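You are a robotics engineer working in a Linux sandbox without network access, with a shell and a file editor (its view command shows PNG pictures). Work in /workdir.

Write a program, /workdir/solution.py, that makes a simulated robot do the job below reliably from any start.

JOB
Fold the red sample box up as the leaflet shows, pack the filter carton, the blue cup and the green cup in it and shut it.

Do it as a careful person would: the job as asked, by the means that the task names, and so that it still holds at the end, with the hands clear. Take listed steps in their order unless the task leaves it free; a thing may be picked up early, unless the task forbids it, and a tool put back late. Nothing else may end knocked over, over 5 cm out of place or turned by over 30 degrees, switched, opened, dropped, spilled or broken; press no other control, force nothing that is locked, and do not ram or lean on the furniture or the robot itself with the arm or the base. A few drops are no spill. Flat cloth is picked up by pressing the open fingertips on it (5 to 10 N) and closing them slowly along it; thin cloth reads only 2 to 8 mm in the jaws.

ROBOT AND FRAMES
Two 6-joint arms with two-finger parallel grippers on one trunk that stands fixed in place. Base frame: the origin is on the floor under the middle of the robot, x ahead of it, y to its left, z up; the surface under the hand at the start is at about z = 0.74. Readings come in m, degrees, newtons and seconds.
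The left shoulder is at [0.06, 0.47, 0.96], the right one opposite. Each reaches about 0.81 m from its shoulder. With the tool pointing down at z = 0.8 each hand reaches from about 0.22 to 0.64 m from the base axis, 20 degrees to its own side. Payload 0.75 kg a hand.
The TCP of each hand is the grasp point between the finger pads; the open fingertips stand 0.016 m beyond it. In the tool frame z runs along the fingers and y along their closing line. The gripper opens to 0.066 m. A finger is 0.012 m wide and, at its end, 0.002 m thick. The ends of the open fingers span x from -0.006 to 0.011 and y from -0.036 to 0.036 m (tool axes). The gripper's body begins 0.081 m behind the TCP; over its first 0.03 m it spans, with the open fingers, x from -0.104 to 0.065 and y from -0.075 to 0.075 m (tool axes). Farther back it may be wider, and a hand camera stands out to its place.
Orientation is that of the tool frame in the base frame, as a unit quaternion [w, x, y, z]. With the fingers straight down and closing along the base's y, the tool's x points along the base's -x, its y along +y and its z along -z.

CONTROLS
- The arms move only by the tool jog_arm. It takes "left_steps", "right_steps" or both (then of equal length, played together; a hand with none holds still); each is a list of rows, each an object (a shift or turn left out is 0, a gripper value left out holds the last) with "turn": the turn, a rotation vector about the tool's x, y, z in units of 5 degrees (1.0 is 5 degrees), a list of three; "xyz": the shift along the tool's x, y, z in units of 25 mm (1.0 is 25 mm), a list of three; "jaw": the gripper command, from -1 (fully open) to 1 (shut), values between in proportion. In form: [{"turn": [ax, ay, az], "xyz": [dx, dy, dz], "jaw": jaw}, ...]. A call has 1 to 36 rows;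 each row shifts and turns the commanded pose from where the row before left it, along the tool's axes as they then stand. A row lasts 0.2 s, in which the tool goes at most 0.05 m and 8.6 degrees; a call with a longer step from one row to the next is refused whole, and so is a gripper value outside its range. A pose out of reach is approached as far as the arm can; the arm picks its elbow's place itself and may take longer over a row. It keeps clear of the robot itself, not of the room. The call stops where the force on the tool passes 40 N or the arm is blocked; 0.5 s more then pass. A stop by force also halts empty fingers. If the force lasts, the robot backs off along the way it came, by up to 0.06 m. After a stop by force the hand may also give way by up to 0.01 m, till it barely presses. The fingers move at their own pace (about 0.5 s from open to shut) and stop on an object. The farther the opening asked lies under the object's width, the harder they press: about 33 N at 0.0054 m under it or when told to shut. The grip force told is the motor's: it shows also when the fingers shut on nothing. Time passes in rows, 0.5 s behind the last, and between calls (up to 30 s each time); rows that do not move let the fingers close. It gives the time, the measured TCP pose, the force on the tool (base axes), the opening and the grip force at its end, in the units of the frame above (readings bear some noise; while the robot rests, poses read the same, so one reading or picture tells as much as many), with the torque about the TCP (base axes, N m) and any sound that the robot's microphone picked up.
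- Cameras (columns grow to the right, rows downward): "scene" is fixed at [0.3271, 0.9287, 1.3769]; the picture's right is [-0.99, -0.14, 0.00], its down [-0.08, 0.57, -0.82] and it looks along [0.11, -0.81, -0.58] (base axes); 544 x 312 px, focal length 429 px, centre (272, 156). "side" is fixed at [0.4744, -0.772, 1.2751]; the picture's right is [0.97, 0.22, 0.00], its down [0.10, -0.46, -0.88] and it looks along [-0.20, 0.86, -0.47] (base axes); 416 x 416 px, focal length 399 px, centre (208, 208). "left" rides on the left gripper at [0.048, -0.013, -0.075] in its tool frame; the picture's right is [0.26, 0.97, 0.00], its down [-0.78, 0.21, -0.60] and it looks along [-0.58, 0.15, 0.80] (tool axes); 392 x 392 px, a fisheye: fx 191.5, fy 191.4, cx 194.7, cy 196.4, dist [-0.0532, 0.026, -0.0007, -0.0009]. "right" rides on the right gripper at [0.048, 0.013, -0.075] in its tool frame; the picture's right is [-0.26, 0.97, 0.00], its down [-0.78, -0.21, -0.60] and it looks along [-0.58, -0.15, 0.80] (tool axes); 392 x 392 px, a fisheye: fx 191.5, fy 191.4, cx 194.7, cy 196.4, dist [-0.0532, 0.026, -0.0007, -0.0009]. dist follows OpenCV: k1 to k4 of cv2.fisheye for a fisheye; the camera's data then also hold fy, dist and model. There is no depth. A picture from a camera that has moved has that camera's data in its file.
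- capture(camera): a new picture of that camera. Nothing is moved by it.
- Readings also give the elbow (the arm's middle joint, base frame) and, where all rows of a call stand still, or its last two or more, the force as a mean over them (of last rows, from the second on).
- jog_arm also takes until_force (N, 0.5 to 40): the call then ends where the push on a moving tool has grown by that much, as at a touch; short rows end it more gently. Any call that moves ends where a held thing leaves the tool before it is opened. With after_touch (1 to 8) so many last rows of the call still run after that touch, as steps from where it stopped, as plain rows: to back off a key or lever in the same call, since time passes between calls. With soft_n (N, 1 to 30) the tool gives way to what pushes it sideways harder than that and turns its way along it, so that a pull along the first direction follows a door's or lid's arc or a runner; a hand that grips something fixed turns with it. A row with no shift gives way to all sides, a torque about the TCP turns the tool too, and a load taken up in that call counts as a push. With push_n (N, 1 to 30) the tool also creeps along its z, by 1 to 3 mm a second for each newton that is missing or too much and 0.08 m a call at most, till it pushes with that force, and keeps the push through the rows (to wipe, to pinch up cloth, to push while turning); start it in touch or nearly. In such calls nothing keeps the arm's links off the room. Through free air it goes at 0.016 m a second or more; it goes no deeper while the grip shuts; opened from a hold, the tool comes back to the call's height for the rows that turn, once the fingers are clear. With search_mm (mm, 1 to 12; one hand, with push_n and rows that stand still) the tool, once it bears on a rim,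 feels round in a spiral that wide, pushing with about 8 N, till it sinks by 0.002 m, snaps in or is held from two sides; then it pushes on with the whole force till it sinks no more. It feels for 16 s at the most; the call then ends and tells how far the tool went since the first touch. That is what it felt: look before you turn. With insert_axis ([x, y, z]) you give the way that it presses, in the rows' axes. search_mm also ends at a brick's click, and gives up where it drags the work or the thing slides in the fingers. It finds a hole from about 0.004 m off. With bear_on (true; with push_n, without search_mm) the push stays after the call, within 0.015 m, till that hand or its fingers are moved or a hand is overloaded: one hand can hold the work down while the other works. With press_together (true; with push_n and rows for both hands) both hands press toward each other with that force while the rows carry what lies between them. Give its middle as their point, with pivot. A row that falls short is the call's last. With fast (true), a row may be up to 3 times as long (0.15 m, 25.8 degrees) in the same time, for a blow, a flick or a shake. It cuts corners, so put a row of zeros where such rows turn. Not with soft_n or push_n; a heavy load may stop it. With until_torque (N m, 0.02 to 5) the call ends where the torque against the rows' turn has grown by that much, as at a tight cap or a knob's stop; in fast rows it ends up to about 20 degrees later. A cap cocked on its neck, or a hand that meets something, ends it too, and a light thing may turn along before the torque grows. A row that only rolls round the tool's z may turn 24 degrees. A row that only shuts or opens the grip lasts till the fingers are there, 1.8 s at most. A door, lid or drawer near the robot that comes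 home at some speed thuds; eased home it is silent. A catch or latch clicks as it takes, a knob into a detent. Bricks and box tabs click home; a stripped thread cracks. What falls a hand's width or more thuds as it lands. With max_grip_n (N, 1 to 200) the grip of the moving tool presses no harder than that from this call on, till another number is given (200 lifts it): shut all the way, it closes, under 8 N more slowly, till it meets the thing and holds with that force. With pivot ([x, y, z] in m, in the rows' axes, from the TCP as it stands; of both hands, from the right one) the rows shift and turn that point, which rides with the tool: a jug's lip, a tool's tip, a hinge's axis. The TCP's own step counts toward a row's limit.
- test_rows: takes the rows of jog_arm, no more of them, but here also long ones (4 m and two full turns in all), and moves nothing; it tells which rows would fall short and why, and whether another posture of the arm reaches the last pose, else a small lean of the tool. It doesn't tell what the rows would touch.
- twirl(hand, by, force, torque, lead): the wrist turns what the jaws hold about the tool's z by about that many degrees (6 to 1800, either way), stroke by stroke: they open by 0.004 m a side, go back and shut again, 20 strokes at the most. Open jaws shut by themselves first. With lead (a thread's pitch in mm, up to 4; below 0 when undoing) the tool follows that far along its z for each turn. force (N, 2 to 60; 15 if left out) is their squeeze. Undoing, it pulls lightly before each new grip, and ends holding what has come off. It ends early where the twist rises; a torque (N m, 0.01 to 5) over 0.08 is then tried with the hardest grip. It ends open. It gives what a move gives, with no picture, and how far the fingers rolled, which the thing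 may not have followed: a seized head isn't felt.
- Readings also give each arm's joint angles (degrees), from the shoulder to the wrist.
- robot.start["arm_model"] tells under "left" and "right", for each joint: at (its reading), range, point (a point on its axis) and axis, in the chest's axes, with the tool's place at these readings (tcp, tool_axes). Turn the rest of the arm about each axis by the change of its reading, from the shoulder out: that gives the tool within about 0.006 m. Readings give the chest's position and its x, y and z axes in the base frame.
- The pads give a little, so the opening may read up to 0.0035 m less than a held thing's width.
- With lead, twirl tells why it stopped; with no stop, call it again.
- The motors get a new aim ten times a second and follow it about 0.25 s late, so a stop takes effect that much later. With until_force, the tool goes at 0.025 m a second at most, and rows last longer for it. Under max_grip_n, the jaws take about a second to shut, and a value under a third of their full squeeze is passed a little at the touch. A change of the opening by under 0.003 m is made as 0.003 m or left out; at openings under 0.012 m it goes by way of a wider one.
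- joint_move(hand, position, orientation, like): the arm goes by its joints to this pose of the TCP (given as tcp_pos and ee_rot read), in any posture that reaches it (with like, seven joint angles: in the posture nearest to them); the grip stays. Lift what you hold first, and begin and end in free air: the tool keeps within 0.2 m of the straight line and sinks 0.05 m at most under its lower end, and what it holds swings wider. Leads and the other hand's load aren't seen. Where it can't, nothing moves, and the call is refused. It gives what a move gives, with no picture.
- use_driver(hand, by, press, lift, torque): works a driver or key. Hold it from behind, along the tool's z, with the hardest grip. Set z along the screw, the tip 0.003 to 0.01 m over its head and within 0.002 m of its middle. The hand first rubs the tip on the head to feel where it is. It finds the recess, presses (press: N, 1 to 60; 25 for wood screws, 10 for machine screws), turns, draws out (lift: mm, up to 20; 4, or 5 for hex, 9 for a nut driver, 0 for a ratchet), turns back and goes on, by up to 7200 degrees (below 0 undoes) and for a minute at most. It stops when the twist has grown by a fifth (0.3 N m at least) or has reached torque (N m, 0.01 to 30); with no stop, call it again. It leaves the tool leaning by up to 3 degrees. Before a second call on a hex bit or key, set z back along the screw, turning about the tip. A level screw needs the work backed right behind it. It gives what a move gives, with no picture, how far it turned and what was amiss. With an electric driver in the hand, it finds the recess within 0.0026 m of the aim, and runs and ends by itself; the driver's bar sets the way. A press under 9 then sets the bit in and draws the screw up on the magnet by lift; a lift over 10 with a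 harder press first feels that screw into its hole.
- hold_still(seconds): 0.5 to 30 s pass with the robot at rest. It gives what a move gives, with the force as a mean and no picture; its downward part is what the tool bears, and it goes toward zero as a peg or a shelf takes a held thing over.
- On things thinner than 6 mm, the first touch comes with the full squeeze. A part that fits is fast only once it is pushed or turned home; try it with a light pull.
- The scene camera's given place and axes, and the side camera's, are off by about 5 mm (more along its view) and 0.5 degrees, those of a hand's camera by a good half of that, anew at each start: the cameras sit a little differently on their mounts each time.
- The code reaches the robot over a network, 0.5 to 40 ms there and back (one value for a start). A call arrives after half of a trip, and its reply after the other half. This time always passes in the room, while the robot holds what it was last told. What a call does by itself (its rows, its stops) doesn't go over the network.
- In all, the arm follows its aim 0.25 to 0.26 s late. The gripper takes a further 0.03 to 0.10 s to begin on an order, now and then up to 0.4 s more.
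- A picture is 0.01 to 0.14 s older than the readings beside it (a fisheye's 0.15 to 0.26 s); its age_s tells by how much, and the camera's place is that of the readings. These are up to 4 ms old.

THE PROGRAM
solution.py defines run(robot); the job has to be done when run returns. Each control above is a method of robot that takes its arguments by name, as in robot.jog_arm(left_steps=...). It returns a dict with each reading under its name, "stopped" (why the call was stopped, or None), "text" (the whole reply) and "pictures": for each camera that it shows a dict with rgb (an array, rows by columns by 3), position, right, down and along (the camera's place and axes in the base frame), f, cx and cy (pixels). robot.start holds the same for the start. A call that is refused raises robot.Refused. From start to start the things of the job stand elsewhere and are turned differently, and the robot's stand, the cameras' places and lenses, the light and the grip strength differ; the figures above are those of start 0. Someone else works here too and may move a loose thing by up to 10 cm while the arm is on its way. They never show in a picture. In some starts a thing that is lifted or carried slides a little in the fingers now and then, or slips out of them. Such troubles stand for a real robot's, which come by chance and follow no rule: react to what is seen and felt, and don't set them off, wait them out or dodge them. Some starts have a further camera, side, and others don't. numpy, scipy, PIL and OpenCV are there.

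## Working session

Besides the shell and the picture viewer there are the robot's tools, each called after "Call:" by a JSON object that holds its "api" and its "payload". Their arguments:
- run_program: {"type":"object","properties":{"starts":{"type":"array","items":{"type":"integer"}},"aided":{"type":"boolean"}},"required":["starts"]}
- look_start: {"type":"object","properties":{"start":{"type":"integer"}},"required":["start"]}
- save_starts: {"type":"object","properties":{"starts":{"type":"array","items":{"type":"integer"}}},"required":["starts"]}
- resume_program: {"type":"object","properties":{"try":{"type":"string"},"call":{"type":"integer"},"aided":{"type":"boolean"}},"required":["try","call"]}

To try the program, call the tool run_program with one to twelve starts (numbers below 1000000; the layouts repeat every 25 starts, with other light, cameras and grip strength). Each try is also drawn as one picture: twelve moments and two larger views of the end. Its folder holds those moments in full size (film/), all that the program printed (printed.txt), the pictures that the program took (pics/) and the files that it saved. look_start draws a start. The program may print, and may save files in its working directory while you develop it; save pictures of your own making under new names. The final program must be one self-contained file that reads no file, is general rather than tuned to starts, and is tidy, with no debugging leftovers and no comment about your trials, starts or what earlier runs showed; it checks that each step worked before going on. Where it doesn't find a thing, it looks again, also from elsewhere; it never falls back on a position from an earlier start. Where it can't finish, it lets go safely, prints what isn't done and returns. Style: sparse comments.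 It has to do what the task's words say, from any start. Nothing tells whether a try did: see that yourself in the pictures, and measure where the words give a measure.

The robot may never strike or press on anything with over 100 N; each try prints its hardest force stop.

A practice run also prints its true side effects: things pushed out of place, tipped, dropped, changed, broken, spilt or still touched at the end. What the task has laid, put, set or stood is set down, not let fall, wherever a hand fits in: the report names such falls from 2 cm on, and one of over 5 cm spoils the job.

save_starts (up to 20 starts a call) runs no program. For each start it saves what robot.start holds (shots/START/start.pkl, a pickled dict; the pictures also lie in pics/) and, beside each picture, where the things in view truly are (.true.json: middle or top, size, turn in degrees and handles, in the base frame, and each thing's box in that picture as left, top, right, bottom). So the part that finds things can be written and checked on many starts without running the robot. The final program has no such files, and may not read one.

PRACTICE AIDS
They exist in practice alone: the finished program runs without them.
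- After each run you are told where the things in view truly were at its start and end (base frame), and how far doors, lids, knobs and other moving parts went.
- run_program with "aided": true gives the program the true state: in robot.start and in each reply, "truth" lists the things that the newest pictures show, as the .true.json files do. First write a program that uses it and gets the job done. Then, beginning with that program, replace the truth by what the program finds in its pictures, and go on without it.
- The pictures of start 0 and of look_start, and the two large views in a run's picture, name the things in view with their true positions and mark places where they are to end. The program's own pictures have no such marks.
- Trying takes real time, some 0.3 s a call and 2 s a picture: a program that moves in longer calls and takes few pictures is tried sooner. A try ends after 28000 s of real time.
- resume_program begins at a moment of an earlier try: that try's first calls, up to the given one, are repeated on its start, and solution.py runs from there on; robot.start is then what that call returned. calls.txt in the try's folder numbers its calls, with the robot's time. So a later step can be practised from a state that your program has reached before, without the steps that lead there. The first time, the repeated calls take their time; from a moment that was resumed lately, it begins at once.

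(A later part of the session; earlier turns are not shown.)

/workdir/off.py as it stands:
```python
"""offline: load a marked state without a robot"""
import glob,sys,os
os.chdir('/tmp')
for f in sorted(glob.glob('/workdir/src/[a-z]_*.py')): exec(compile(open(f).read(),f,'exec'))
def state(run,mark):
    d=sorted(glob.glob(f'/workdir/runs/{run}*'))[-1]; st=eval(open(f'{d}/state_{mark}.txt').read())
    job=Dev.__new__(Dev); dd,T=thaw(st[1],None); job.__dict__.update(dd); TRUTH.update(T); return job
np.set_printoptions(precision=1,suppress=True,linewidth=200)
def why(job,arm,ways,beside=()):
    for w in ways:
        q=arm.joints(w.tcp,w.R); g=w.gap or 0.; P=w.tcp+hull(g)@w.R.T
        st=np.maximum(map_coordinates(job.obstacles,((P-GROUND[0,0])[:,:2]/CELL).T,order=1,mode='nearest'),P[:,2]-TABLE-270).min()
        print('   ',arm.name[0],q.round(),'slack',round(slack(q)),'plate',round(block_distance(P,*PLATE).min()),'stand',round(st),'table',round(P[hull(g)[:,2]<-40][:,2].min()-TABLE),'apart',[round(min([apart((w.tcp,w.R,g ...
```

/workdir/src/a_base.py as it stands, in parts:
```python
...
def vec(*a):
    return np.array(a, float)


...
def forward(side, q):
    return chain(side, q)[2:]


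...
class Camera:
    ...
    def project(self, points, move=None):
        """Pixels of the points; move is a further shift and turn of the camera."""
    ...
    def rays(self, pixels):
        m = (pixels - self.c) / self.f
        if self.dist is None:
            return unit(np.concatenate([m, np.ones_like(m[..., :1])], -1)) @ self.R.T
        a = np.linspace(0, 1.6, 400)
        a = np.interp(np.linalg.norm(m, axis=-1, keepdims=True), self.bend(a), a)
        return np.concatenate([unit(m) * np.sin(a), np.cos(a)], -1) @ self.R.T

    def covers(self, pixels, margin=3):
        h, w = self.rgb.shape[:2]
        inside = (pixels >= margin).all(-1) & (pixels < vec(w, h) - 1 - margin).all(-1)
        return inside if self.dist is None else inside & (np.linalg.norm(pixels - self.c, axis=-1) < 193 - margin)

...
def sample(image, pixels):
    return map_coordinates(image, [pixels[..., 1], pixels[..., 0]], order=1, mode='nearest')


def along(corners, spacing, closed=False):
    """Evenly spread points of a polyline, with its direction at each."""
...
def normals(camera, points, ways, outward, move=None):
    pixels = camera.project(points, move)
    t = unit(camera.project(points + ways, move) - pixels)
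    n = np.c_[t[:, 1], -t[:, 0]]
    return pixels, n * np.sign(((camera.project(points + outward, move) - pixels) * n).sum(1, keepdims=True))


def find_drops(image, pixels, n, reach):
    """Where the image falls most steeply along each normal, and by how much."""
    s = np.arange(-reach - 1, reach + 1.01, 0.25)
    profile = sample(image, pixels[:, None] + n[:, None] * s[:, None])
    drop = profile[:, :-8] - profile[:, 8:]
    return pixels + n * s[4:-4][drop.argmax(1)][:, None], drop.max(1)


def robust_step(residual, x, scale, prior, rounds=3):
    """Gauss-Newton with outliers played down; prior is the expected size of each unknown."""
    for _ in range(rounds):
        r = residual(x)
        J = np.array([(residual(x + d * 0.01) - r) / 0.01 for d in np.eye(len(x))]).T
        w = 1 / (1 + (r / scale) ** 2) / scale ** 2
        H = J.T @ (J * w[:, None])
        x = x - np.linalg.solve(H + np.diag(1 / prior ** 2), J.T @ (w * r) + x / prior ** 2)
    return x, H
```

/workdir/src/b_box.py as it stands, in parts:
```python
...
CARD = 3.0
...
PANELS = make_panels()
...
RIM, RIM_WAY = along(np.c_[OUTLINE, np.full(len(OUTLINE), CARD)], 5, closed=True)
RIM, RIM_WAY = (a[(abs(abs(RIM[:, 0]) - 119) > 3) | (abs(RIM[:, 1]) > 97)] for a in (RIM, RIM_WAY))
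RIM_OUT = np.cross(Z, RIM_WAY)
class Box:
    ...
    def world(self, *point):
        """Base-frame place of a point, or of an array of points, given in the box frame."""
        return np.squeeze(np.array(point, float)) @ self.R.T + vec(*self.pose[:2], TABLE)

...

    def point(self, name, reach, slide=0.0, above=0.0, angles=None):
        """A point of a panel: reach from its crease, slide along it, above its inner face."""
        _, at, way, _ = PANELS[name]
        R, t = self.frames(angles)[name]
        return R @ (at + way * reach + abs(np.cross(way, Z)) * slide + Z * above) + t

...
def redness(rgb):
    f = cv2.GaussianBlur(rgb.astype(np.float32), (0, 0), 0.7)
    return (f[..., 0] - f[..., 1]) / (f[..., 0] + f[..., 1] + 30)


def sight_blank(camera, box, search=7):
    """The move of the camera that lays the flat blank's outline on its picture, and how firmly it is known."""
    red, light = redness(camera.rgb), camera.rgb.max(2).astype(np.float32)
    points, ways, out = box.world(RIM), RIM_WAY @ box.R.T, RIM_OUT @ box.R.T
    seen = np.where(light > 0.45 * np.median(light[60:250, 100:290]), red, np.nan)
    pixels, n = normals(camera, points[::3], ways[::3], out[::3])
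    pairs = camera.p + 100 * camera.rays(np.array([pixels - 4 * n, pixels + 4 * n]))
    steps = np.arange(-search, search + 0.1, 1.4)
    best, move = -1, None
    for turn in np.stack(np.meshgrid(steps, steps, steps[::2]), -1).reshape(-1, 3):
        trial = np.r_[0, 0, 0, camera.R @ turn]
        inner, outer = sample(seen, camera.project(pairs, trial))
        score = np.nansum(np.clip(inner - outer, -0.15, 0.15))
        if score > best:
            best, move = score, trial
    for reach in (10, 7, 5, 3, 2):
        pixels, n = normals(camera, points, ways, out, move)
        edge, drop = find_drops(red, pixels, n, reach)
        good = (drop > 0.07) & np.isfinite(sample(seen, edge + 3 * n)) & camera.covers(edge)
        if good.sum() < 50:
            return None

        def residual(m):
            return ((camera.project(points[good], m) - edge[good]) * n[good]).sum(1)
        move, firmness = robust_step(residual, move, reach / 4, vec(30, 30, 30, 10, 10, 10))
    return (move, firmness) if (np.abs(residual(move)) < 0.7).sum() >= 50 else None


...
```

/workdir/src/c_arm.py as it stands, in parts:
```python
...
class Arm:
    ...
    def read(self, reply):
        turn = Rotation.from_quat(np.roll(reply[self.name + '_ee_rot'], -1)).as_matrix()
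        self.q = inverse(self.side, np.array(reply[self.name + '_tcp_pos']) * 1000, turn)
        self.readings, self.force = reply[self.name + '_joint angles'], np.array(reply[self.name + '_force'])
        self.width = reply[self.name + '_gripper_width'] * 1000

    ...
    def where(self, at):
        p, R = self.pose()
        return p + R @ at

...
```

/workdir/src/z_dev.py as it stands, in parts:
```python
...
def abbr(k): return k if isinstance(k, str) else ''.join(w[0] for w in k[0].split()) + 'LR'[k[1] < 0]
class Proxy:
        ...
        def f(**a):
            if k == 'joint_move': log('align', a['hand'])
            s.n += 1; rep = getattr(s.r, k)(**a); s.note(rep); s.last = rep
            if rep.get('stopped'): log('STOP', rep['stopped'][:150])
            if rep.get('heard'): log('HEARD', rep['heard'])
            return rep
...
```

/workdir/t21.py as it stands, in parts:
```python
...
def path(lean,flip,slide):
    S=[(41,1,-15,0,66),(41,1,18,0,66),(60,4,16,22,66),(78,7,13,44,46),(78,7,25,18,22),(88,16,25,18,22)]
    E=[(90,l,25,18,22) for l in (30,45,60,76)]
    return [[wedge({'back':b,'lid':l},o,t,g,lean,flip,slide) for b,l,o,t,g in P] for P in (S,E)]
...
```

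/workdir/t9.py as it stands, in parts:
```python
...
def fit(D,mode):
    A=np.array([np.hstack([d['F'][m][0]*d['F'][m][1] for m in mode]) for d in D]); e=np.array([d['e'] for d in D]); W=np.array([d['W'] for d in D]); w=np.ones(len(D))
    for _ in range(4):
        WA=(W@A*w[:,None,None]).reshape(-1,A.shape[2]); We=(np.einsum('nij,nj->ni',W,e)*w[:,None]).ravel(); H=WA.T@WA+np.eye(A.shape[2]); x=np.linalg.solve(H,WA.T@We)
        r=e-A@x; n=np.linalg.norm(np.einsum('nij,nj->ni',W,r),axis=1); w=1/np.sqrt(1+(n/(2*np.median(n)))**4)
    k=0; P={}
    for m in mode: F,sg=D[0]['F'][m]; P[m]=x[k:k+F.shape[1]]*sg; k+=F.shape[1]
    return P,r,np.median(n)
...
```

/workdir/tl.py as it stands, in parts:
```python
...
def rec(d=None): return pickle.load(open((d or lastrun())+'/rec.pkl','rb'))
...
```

View /workdir/v/a.png

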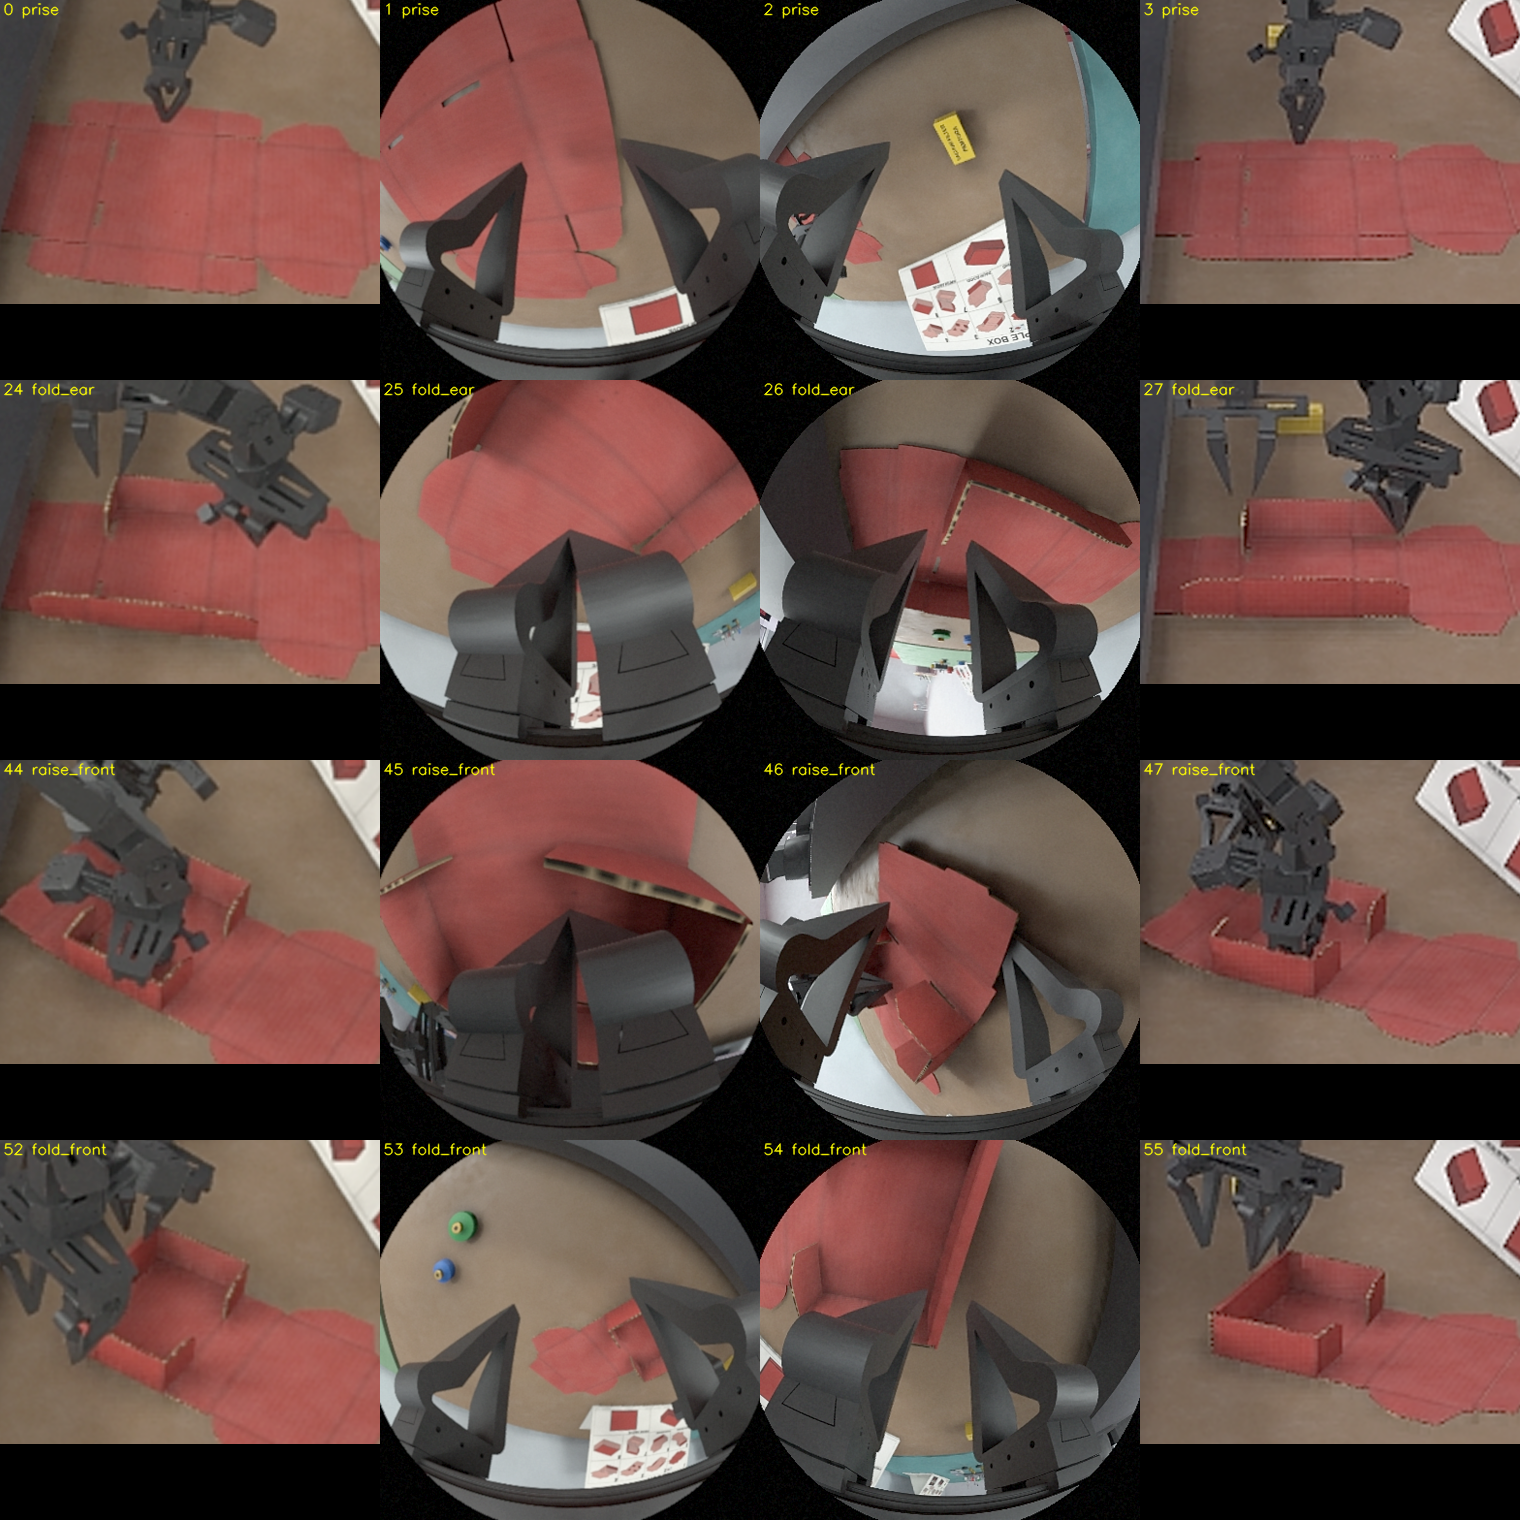

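```bash
cd /workdir; cat > src/d_track.py <<'E'


# ---------------------------------------------------------------- following the box

def panel_sides(outline):
    """Outward normals of a panel's sides, and how far out each lies."""
    out = unit(np.roll(outline, -1, 0) - outline) @ [[0, 1], [-1, 0]]
    out *= np.sign(((outline - outline.mean(0)) * out).sum(1, keepdims=True))
    return out, (out * outline).sum(1)


def panel_edges():
    """Points round each flat panel: its number, their place, direction and outward normal, and which are cut."""
    parts = []
    for number, (_, _, _, outline) in enumerate(PANELS.values()):
        points, ways = along(np.c_[outline, np.full(len(outline), CARD / 2)], 8, closed=True)
        out = np.cross(Z, ways)
        out *= np.sign(((points[:, :2] - outline.mean(0)) * out[:, :2]).sum(1, keepdims=True))
        cut = ~np.any([((points + out)[:, :2] @ n.T < limit).all(1) for n, limit in SIDES], axis=0)
        parts.append((np.full(len(points), number), points, ways, out, cut))
    return map(np.concatenate, zip(*parts))


SIDES = [panel_sides(panel[3]) for panel in PANELS.values()]
OWNER, EDGE, EDGE_WAY, EDGE_OUT, CUT = panel_edges()
CREASES = list(PANELS)[1:]


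class Sight:
    """A picture, and the edges of the box at which its red should end."""

    def __init__(self, camera):
        self.camera, self.red = camera, redness(camera.rgb)
        self.light = cv2.GaussianBlur(camera.rgb.max(2).astype(np.float32), (0, 0), 0.7)

    def depth(self, frames, rays):
        nearest = np.full(rays.shape[:-1], np.inf)
        for R, t, (out, limit) in zip(*frames, SIDES):
            origin, way = (self.camera.p - t) @ R, rays @ R
            far = (CARD / 2 - origin[2]) / (way[..., 2] + 1e-9)
            hit = ((origin[:2] + far[..., None] * way[..., :2]) @ out.T < limit).all(-1) & (far > 0)
            nearest = np.where(hit, np.minimum(nearest, far), nearest)
        return nearest

    def edges(self, box, move=None):
        """Which edge points show, their flat places, pixels, outward normals and pixels for each mm."""
        camera, frames = self.camera, box.stacked()
        R = frames[0][OWNER]
        points, ways, out = (np.einsum('nij,nj->ni', R, v) for v in (EDGE, EDGE_WAY, EDGE_OUT))
        points += frames[1][OWNER]
        far = np.linalg.norm(camera.p - points, axis=1)
        back = (camera.p - points) / far[:, None]
        face = np.sign((back * R[..., 2]).sum(1, keepdims=True)) * CARD / 2
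        pixels, n = normals(camera, points + face * R[..., 2], ways, out)
        scale = camera.f[0] / far
        step = n * np.maximum(2, 3 * scale)[:, None]
        inset = points - 2 * out - camera.p
        own, inside, outside = self.depth(frames, np.array([unit(inset), *camera.rays(np.array([pixels - step, pixels + step]))]))
        shown = (own > np.linalg.norm(inset, axis=1) - 1) & np.isfinite(inside) & camera.covers(pixels, 6)
        shown &= np.isinf(outside) | CUT & ((back * out).sum(1) * scale > 0.15)
        return shown, (EDGE + face * Z)[shown], pixels[shown], n[shown], scale[shown]

    def evidence(self, pixels, n, reach):
        """For each edge point: 1 where red ends within reach, below 0 where it does not, 0 where the robot is in the way."""
        spots = pixels[..., None, :] + (n * reach[:, None])[:, None] * np.linspace(-1, 1, 7)[:, None]
        red = sample(self.red, spots)
        drop = np.clip((red[..., :2].max(-1) - red[..., 1:].min(-1) - 0.04) / 0.08, 0, 1)
        robot = (red < GREY).any(-1)
        return np.where(robot, 0, 1.6 * drop - 0.6)

    def support(self, box, slack):
        _, _, pixels, n, scale = self.edges(box)
        return self.evidence(pixels, n, 1.5 + slack * scale).sum()


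GREY = 0.02


def scan_angle(sights, box, name):
    """Sets a crease to the angle that the pictures support best."""
    held = box.angles[name]
    step = {'back': 2, 'lid': 2.5, 'front': 4}.get(name, 6)
    scores = {}
    for angle in held + step * np.arange(-int((held + 6) / step), (112 - held) / step):
        box.angles[name] = angle
        scores[angle] = sum(sight.support(box, 3.5) for sight in sights) - 0.03 * abs(angle - held)
    box.angles[name] = max(scores, key=scores.get, default=held)
    return scores


def refine(sights, box, unsure, slacks):
    """Fits pose and angles to the edges, each camera being a little off as well; returns the share that fits."""
    pose, angles = box.pose.copy(), vec(*(box.angles[name] for name in CREASES))
    prior = np.r_[8, 8, 3, [5 if name in unsure else 1.5 for name in CREASES],
                  np.ravel([np.repeat((0.6, 0.03) if s.camera.dist is None else (0.8, 0.3), 3) for s in sights])]
    x = np.zeros(len(prior))

    def set_box(x):
        box.pose, box.angles = pose + x[:3], dict(zip(PANELS, [0, *angles + x[3:17]]))
        return box.stacked()

    def residual(x):
        R, t = set_box(x)
        return np.concatenate([((sight.camera.project(np.einsum('nij,nj->ni', R[owner], flat) + t[owner], move) - edge) * n).sum(1) / unit
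                               for sight, move, (owner, flat, edge, n, unit) in zip(sights, x[17:].reshape(-1, 6), matches)])
    for slack in slacks:
        set_box(x)
        matches, count = [], 0
        for sight in sights:
            shown, flat, pixels, n, scale = sight.edges(box)
            reach = np.minimum(1.5 + slack * scale, 25)
            edge, drop = find_drops(sight.red, pixels, n, reach)
            weight = sight.evidence(pixels, n, reach)
            good = (weight > 0) & (drop > 0.05)
            count += (weight != 0).sum()
            matches.append((OWNER[shown][good], flat[good], edge[good], n[good], (0.4 + 0.25 * slack * scale)[good]))
        x, firmness = robust_step(residual, x, 1, prior, 2)
    fits = (abs(residual(x)) < 2).sum()
    return fits, count, np.sqrt(np.diag(np.linalg.inv(firmness + np.diag(prior ** -2.0))))[:17]
E
python3 - <<'E'
s=open('/workdir/src/b_box.py').read()
s=s.replace('''    def point(self, name, reach''','''    def stacked(self):
        return [np.array(part) for part in zip(*list(self.frames().values())[1:])]

    def point(self, name, reach''')
s=s.replace('''def sight_blank(camera, box, search=7):''','''def sight_blank(camera, box, search, prior=(30, 10)):''')
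s=s.replace("robust_step(residual, move, reach / 4, vec(30, 30, 30, 10, 10, 10))","robust_step(residual, move, reach / 4, np.repeat(prior, 3))")
open('/workdir/src/b_box.py','w').write(s)
s=open('/workdir/src/a_base.py').read()
a=s.index("def find_drops"); b=s.index("def robust_step")
s=s[:a]+'''def find_drops(image, pixels, n, reach):
    """Where the image falls most steeply along each normal, and by how much."""
    far = np.ceil(np.max(reach, initial=1)) + 1
    s = np.arange(-far, far + 0.01, 0.25)
    profile = sample(image, pixels[:, None] + n[:, None] * s[:, None])
    drop = (profile[:, :-8] - profile[:, 8:]) * (abs(s[4:-4]) <= np.reshape(reach, (-1, 1)))
    return pixels + n * s[4:-4][drop.argmax(1)][:, None], drop.max(1)


'''+s[b:]
open('/workdir/src/a_base.py','w').write(s)
E
cat > vt.py <<'E'
"""offline vision data"""
import sys; sys.path.insert(0,'/workdir')
from off import *
import pickle,time
def cam(r): c=Camera.__new__(Camera); c.__dict__.update(r['camera']); return c
def load(run):
    """looks of a run: list of dicts with cams (fixed ones calibrated)"""
    R=pickle.load(open(f'/workdir/runs/{run}/rec.pkl','rb')); first=next(r for r in R if r['tag']!='clear'); fix={}
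    for r in R[:2]:
        if r['cam'] in ('scene','side'):
            c=cam(r); f=sight_blank(c,Box(*r['pose']+first['gauge']),0,(6,0.6)); fix[r['cam']]=f[0] if f else np.zeros(6)
    G=[]
    for r in R:
        if r['tag']=='clear': continue
        c=cam(r)
        if r['cam'] in fix: c.move(fix[r['cam']])
        if not G or r['cam'] in G[-1]['cams'] or r['time']-G[-1]['time']>2: G.append(dict(cams={},belief=r['belief'],items0=r['items']))
        G[-1]['cams'][r['cam']]=c; G[-1].update({k:r[k] for k in ('time','tag','unsure','pose','angles','truth','gauge','q','offsets','gaps')})
    return G,fix
RUNS='067_start7 067_start10 067_start15 069_start0 069_start1 069_start3 069_start4 069_start5 069_start18'.split()
def mk(pose,angles): b=Box(*pose); b.angles.update(angles); return b
def draw(c,box,size=380,half=210):
    s=Sight(c); _,_,px,n,sc=s.edges(box); e=s.evidence(px,n,1.5+2*sc); f=size/392; o=np.zeros(2)
    if c.dist is None:
        P=box.world(30,0,40); f=size/(2*c.f[0]*half/np.linalg.norm(P-c.p)); o=vec(size/2,size/2)-f*c.project(P)
    im=cv2.warpAffine(c.rgb,np.array([[f,0,o[0]],[0,f,o[1]]]),(size,size),flags=cv2.INTER_CUBIC); im=(255*(im/255.)**0.7).astype(np.uint8)
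    for u,v in zip(px*f+o,e): cv2.circle(im,(int(u[0]*8),int(u[1]*8)),9,(0,255,0) if v>0 else (0,0,255) if v<0 else (255,255,0),-1,cv2.LINE_AA,3)
    return im
E
cat > t38.py <<'E'
from vt import *
from tl import sheet
# colour statistics: redness of robot (own fingers), table, box
for run in RUNS:
    G,fix=load(run); g=[g for g in G if g['tag']=='fold_flap'][0]; o=[]
    for k,c in g['cams'].items():
        r=redness(c.rgb); L=c.rgb.max(2); b=mk(g['pose'],g['angles'])
        g2=[g for g in G if g['tag']=='prise'][0]; c2=g2['cams'][k]; r2=redness(c2.rgb); b2=mk(g2['pose'],g2['angles'])
        if c.dist is None:
            P=b2.world(RIM); out=RIM_OUT@b2.R.T; m=P[:,0]>280; ti,to=c2.project(P[m]-12*out[m]),c2.project(P[m]+25*out[m])
            arm=Arm.__new__(Arm); p,R_=forward(-1,g2['q'][1]+g2['offsets'][1][:6]); tr=c2.project(p+np.array([[0,y,-85] for y in range(-40,41,5)])@R_.T)
            o.append(f"{k}: box {np.median(sample(r2,ti)):.2f} table {np.median(sample(r2,to)):.2f}/{np.median(sample(c2.rgb.max(2)*1.,to)):.0f} robot {np.median(sample(r2,tr)):.2f}/{np.median(sample(c2.rgb.max(2)*1.,tr)):.0f}")
    print(run,*o,{k:v.round(1).tolist() for k,v in fix.items()})
E
python3 t38.py
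```

```text
067_start7 scene: box 0.32 table 0.08/68 robot 0.00/8 side: box 0.35 table 0.09/137 robot -0.01/35 {'scene': [-3.6, 2.5, 1.8, 0.2, 0.4, 0.1], 'side': [-0.8, 1.8, 3.2, 0.1, -0.4, 0.1]}
067_start10 scene: box 0.20 table 0.06/94 robot -0.01/55 side: box 0.29 table 0.07/116 robot -0.02/29 {'scene': [-3.4, 1.0, 1.7, -0.0, 0.3, 0.4], 'side': [-1.7, 5.0, 2.4, 0.2, 0.3, 0.2]}
067_start15 scene: box 0.34 table 0.07/129 robot -0.01/26 side: box 0.33 table 0.08/102 robot -0.01/53 {'scene': [-7.6, 4.0, -0.1, 0.5, -0.5, 0.4], 'side': [-7.0, 26.9, 30.8, 1.0, 0.5, -0.4]}
069_start0 scene: box 0.33 table 0.08/126 robot -0.01/64 side: box 0.35 table 0.09/136 robot -0.00/42 {'scene': [7.1, 6.3, 26.4, 1.0, 0.0, -0.0], 'side': [-3.7, 4.4, -1.0, -0.2, -0.0, -0.5]}
069_start1 scene: box 0.33 table 0.05/122 robot -0.01/35 side: box 0.29 table 0.03/116 robot -0.02/26 {'scene': [-0.3, -4.6, 9.8, -0.0, -0.3, 0.1], 'side': [0.6, 2.7, -0.0, 0.3, 0.1, 0.0]}
069_start3 scene: box 0.36 table 0.10/114 robot 0.02/49 side: box 0.34 table 0.10/108 robot -0.00/36 {'scene': [-4.4, -2.0, -0.7, 0.0, -0.3, -0.7], 'side': [-3.3, 4.2, 0.8, -0.2, -0.0, -0.3]}
069_start4 scene: box 0.31 table 0.05/103 robot -0.03/24 side: box 0.31 table 0.09/111 robot 0.02/25 {'scene': [0.7, -8.1, -2.3, 0.3, 0.1, -0.0], 'side': [5.6, -8.1, 13.3, 0.5, 0.1, -0.2]}
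069_start5 scene: box 0.30 table 0.09/98 robot 0.00/50 side: box 0.29 table 0.08/121 robot -0.00/23 {'scene': [1.0, 0.4, 0.3, 0.2, -0.3, 0.1], 'side': [0.1, -2.0, 5.9, 0.3, -0.1, -0.0]}
069_start18 scene: box 0.34 table 0.07/111 robot -0.01/32 side: box 0.32 table 0.08/112 robot -0.00/23 {'scene': [-5.2, -2.0, 2.9, 0.1, 0.1, -0.2], 'side': [1.6, -4.3, -1.2, 0.5, -0.1, -0.2]}
```

```bash
cd /workdir; python3 - <<'E'
s=open('/workdir/src/d_track.py').read()
s=s.replace('''        robot = (red < GREY).any(-1)
        return np.where(robot, 0, 1.6 * drop - 0.6)''','''        return (1.6 * drop - 0.6) * (red[..., :2].max(-1) > 0.15)''')
s=s.replace('''GREY = 0.02


''','').replace('''        self.light = cv2.GaussianBlur(camera.rgb.max(2).astype(np.float32), (0, 0), 0.7)
''','')
s=s.replace("0 where the robot is in the way","0 where no red is seen")
open('/workdir/src/d_track.py','w').write(s)
s=open('/workdir/src/b_box.py').read()
s=s.replace("steps = np.arange(-search, search + 0.1, 1.4)","steps = np.arange(-search, search + 0.01, min(1.4, search / 5))")
open('/workdir/src/b_box.py','w').write(s)
E
sed -i 's/first\[.gauge.\]),0,(6,0.6))/first["gauge"]),1.5,(1,0.6))/' vt.py
cat > t39.py <<'E'
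from vt import *
from multiprocessing import Pool
def one(run):
    G,fix=load(run); out=[]
    for g in G:
        if g['tag'] in ('item','error'): continue
        S=[Sight(c) for k,c in g['cams'].items() if k in USE]; b=mk(*g['belief']); t=time.time(); un=[u for u in g['unsure']]
        refine(S,b,un,(8,4)); 
        for n in un:
            if n!='base': scan_angle(S,b,n)
        fits,count,sd=refine(S,b,un,(4,2,1.5))
        e=b.pose-g['pose']; e[:2]=e[:2]@b.R[:2,:2]
        out.append(dict(run=run,time=g['time'],tag=g['tag'],e=e,e0=g['belief'][0]-g['pose'],ea={n:b.angles[n]-g['angles'].get(n,0) for n in CREASES},un=un,fits=fits,count=count,sd=sd,t=time.time()-t))
    return out
USE=sys.argv[1].split(',')
if __name__=='__main__':
    with Pool(2) as p: O=sum(p.map(one,RUNS),[])
    pickle.dump(O,open('/tmp/o39.pkl','wb'))
    E=np.array([o['e'] for o in O]); print(len(O),'rms',np.sqrt((E**2).mean(0)),'med',np.median(abs(E),0),'t',np.mean([o['t'] for o in O]),'share',np.percentile([o['fits']/o['count'] for o in O],[0,5,50])*100,'fits',np.percentile([o['fits'] for o in O],[0,5,50]))
    for run in RUNS: e=np.array([o['e'] for o in O if o['run']==run]); print(run,np.median(e,0),e.std(0))
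    for n in CREASES: a=np.array([o['ea'][n] for o in O if n in o['un']] or [0]); print(abbr(n),len(a),'%.1f %.1f %.0f'%(np.median(a),np.median(abs(a)),abs(a).max()),end=' | ')
    print()
    for o in O:
        bad={abbr(n):round(v) for n,v in o['ea'].items() if abs(v)>7}
        if abs(o['e']).max()>3 or bad: print(o['run'],round(o['time']),o['tag'],[abbr(u) for u in o['un']][:4],o['e0'],o['e'],bad,o['fits'],o['count'])
E
export OMP_NUM_THREADS=1; time python3 t39.py scene,side,left,right 2>&1 | tail -60 | cut -c1-200
```

```text
369 rms [4.2 2.6 2.2] med [0.6 0.7 0.3] t 0.7558469539735375 share [14.8 75.7 84.1] fits [ 35.  346.4 445. ]
067_start7 [0.8 0.  0.4] [0.8 0.8 0.3]
067_start10 [ 1.1 -0.9 -0. ] [1.  1.2 0.3]
067_start15 [-0.  -0.2  0.3] [0.6 0.7 0.3]
069_start0 [-0.6 -0.5  0.3] [0.5 0.6 0.2]
069_start1 [-0.  -0.5  0.5] [11.4  6.4  6.1]
069_start3 [-0.   0.8 -0.3] [0.6 1.  0.3]
069_start4 [ 0.5 -1.  -0.3] [1.8 2.1 0.5]
069_start5 [ 0.5 -0.5  0.1] [1.1 1.  0.4]
069_start18 [ 0.7  0.6 -0.2] [0.6 0.9 0.3]
front 16 0.7 1.6 26 | top 7 -11.7 12.0 45 | inner 17 -20.8 24.2 108 | back 87 0.0 1.2 10 | lid 31 0.1 1.5 12 | flap 33 -0.3 1.4 21 | sL 59 -1.8 1.8 6 | feL 25 -0.2 0.9 43 | beL 25 0.2 0.8 71 | wL 25 -
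067_start7 483 clamp ['sR', 'beR'] [-2.  0.  1.] [0.1 0.4 0.6] {'feL': -13} 462 507
067_start7 668 fold_front ['inner'] [-1. -1.  0.] [0.3 0.9 0.7] {'inner': -65} 528 592
067_start7 842 fold_flap ['back', 'flap'] [0. 1. 0.] [3.2 0.8 0.1] {} 347 435
067_start10 156 ensure ['base', 'front', 'top', 'inner'] [0. 0. 0.] [ 0.5 -0.5 -0.1] {'top': 15} 460 580
067_start10 248 ensure ['base', 'front', 'top', 'inner'] [0. 0. 0.] [ 0.3 -0.   0.6] {'top': -12, 'inner': -12} 479 582
067_start10 333 prise [] [0. 0. 0.] [ 3.4 -3.  -0. ] {} 418 486
067_start10 364 prise ['sR'] [0. 9. 0.] [ 1.7 -3.2 -0.4] {} 403 471
067_start10 376 ensure ['base', 'front', 'top', 'inner'] [0. 0. 0.] [-0.  -1.1 -0.1] {'top': -12, 'inner': -14} 471 575
067_start10 520 clamp ['sL', 'beL'] [0. 0. 0.] [ 0.5 -3.2  0.4] {} 355 408
067_start10 554 fold_ear ['beL'] [-1. -1.  0.] [-0.  -0.6  0.2] {'beL': 25} 406 495
067_start10 572 clamp ['sR', 'beR'] [ 0. -2.  1.] [ 1.1 -4.4  0.9] {'feL': -12} 350 431
067_start10 625 clamp ['sR', 'feR'] [-1.  1.  0.] [ 1.1 -1.4  0.3] {'feR': 9} 294 390
067_start10 753 fold_front ['inner'] [-1. -1.  0.] [ 2.2 -1.3  0.2] {'inner': -84} 404 476
067_start10 939 fold_flap ['back', 'flap'] [0. 0. 0.] [ 3.  -2.7  0.4] {} 380 485
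067_start15 441 clamp ['sR', 'beR'] [-4. -1.  1.] [-0.3 -0.6  0.1] {'feL': -17} 385 415
067_start15 473 fold_ear ['beR'] [-1. -2.  1.] [-0.8  0.8 -0. ] {'feL': 15} 508 566
067_start15 620 fold_front ['inner'] [-3.  1.  0.] [-0.1 -0.2  0.1] {'inner': -21} 505 576
069_start0 675 fold_front ['inner'] [-1. -1. -1.] [ 0.3 -1.1  0.1] {'inner': -87} 525 612
069_start1 337 fold_side ['sR'] [0. 0. 0.] [ 0.5 -0.8  0.7] {'feR': 8} 488 564
069_start1 437 fold_ear ['beL'] [0. 0. 0.] [-0.2 -1.   0.9] {'beL': 23} 474 555
069_start1 456 clamp ['sR', 'beR'] [-2. -2.  1.] [ 0.2 -1.4  0.4] {'feL': -19} 415 481
069_start1 489 fold_ear ['beR'] [0. 1. 1.] [-0.4  0.5  0.4] {'feL': 17} 454 564
069_start1 636 fold_front ['inner'] [ 0. -1.  0.] [0.8 0.6 0.5] {'inner': -83} 476 549
069_start1 984 shut ['lid'] [ 6. -2.  1.] [-1.3  0.2  1.2] {'flap': -11} 341 413
069_start1 1020 ensure ['base', 'front', 'top', 'inner'] [ 12.4 -13.   -8.6] [ 5.8 -0.4 -0.6] {'front': -10, 'top': -45, 'inner': -24, 'back': 10, 'lid': -12, 'flap': 21, 'feL': -43, 'beL': -71, 'feR'
069_start1 1076 shut ['lid'] [ 30. -85.  40.] [ 76.5 -43.   41.4] {'back': 43, 'lid': 12, 'flap': 129} 35 236
069_start1 1091 shut ['lid'] [ 2.  0. -2.] [ 0.4 -0.4 -0.3] {'flap': 91} 344 472
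069_start3 351 fold_side ['sR'] [0. 1. 0.] [ 0.5  3.3 -0.8] {} 511 600
069_start3 645 fold_front ['inner'] [-1. -1.  0.] [ 0.1  0.9 -0.1] {'inner': -86} 518 574
069_start4 603 fold_ear ['feR'] [0. 0. 0.] [ 0.5  0.  -0.1] {'feR': -8} 464 570
069_start4 744 fold_front ['inner'] [ 5. -6.  0.] [11.8 12.5 -3.1] {'top': 23, 'inner': -108} 90 277
069_start4 780 ensure ['base', 'front', 'top', 'inner'] [-5.  5.  1.] [ 1.7 -1.8 -0.6] {'front': -26, 'top': -39, 'inner': 43, 'feL': -27, 'feR': -57} 467 535
069_start4 845 fold_front ['inner'] [ 2. -1. -1.] [-0.1 -0.5 -0.2] {'inner': 11} 416 493
069_start5 497 clamp ['sR', 'beR'] [-1.  1.  0.] [ 0.2 -3.2  0.1] {'feL': -12, 'sR': 8} 380 449
069_start5 683 fold_front ['inner'] [-2.  0.  0.] [ 1.4 -1.2  0.3] {'inner': -83} 445 509
069_start5 938 pack [] [0. 0. 0.] [ 1.6 -3.5 -0.2] {} 391 446
069_start18 680 fold_front ['inner'] [-2.  0.  0.] [ 0.6  0.8 -0.5] {'inner': 14} 498 589
real	2m33.189s
user	4m39.631s
sys	0m1.164s
```

```bash
cd /workdir; ls; wc -l src/*.py; cat go
```

```text
L
__pycache__
go
log.txt
mk
mk.py
off.py
old
pics
runs
shots
show.py
solution.py
src
start0
t10.py
t11.py
t12.py
t13.py
t14.py
t15.py
t16.py
t17.py
t18.py
t19.py
t20.py
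t21.py
t22.py
t23.py
t24.py
t25.py
t26.py
t27.py
t28.py
t29.py
t30.py
t31.py
t32.py
t33.py
t34.py
t35.py
t36.py
t37.py
t38.py
t39.py
t7.py
t8.py
t9.py
tl.py
v
vt.py
x1.py
x10.py
x2.py
x3.py
x4.py
x5.py
x6.py
x7.py
x8.py
x9.py
  182 src/a_base.py
  143 src/b_box.py
  189 src/c_arm.py
   63 src/d_map.py
  114 src/d_track.py
  219 src/e_robot.py
  607 src/g_job.py
   93 src/z_dev.py
 1610 total
#!/bin/bash
# ./go last [run:mark ...]
cd /workdir; l=$1; shift; python3 mk.py x8.py "$@"; echo "LAST=$l" >> solution.py
```

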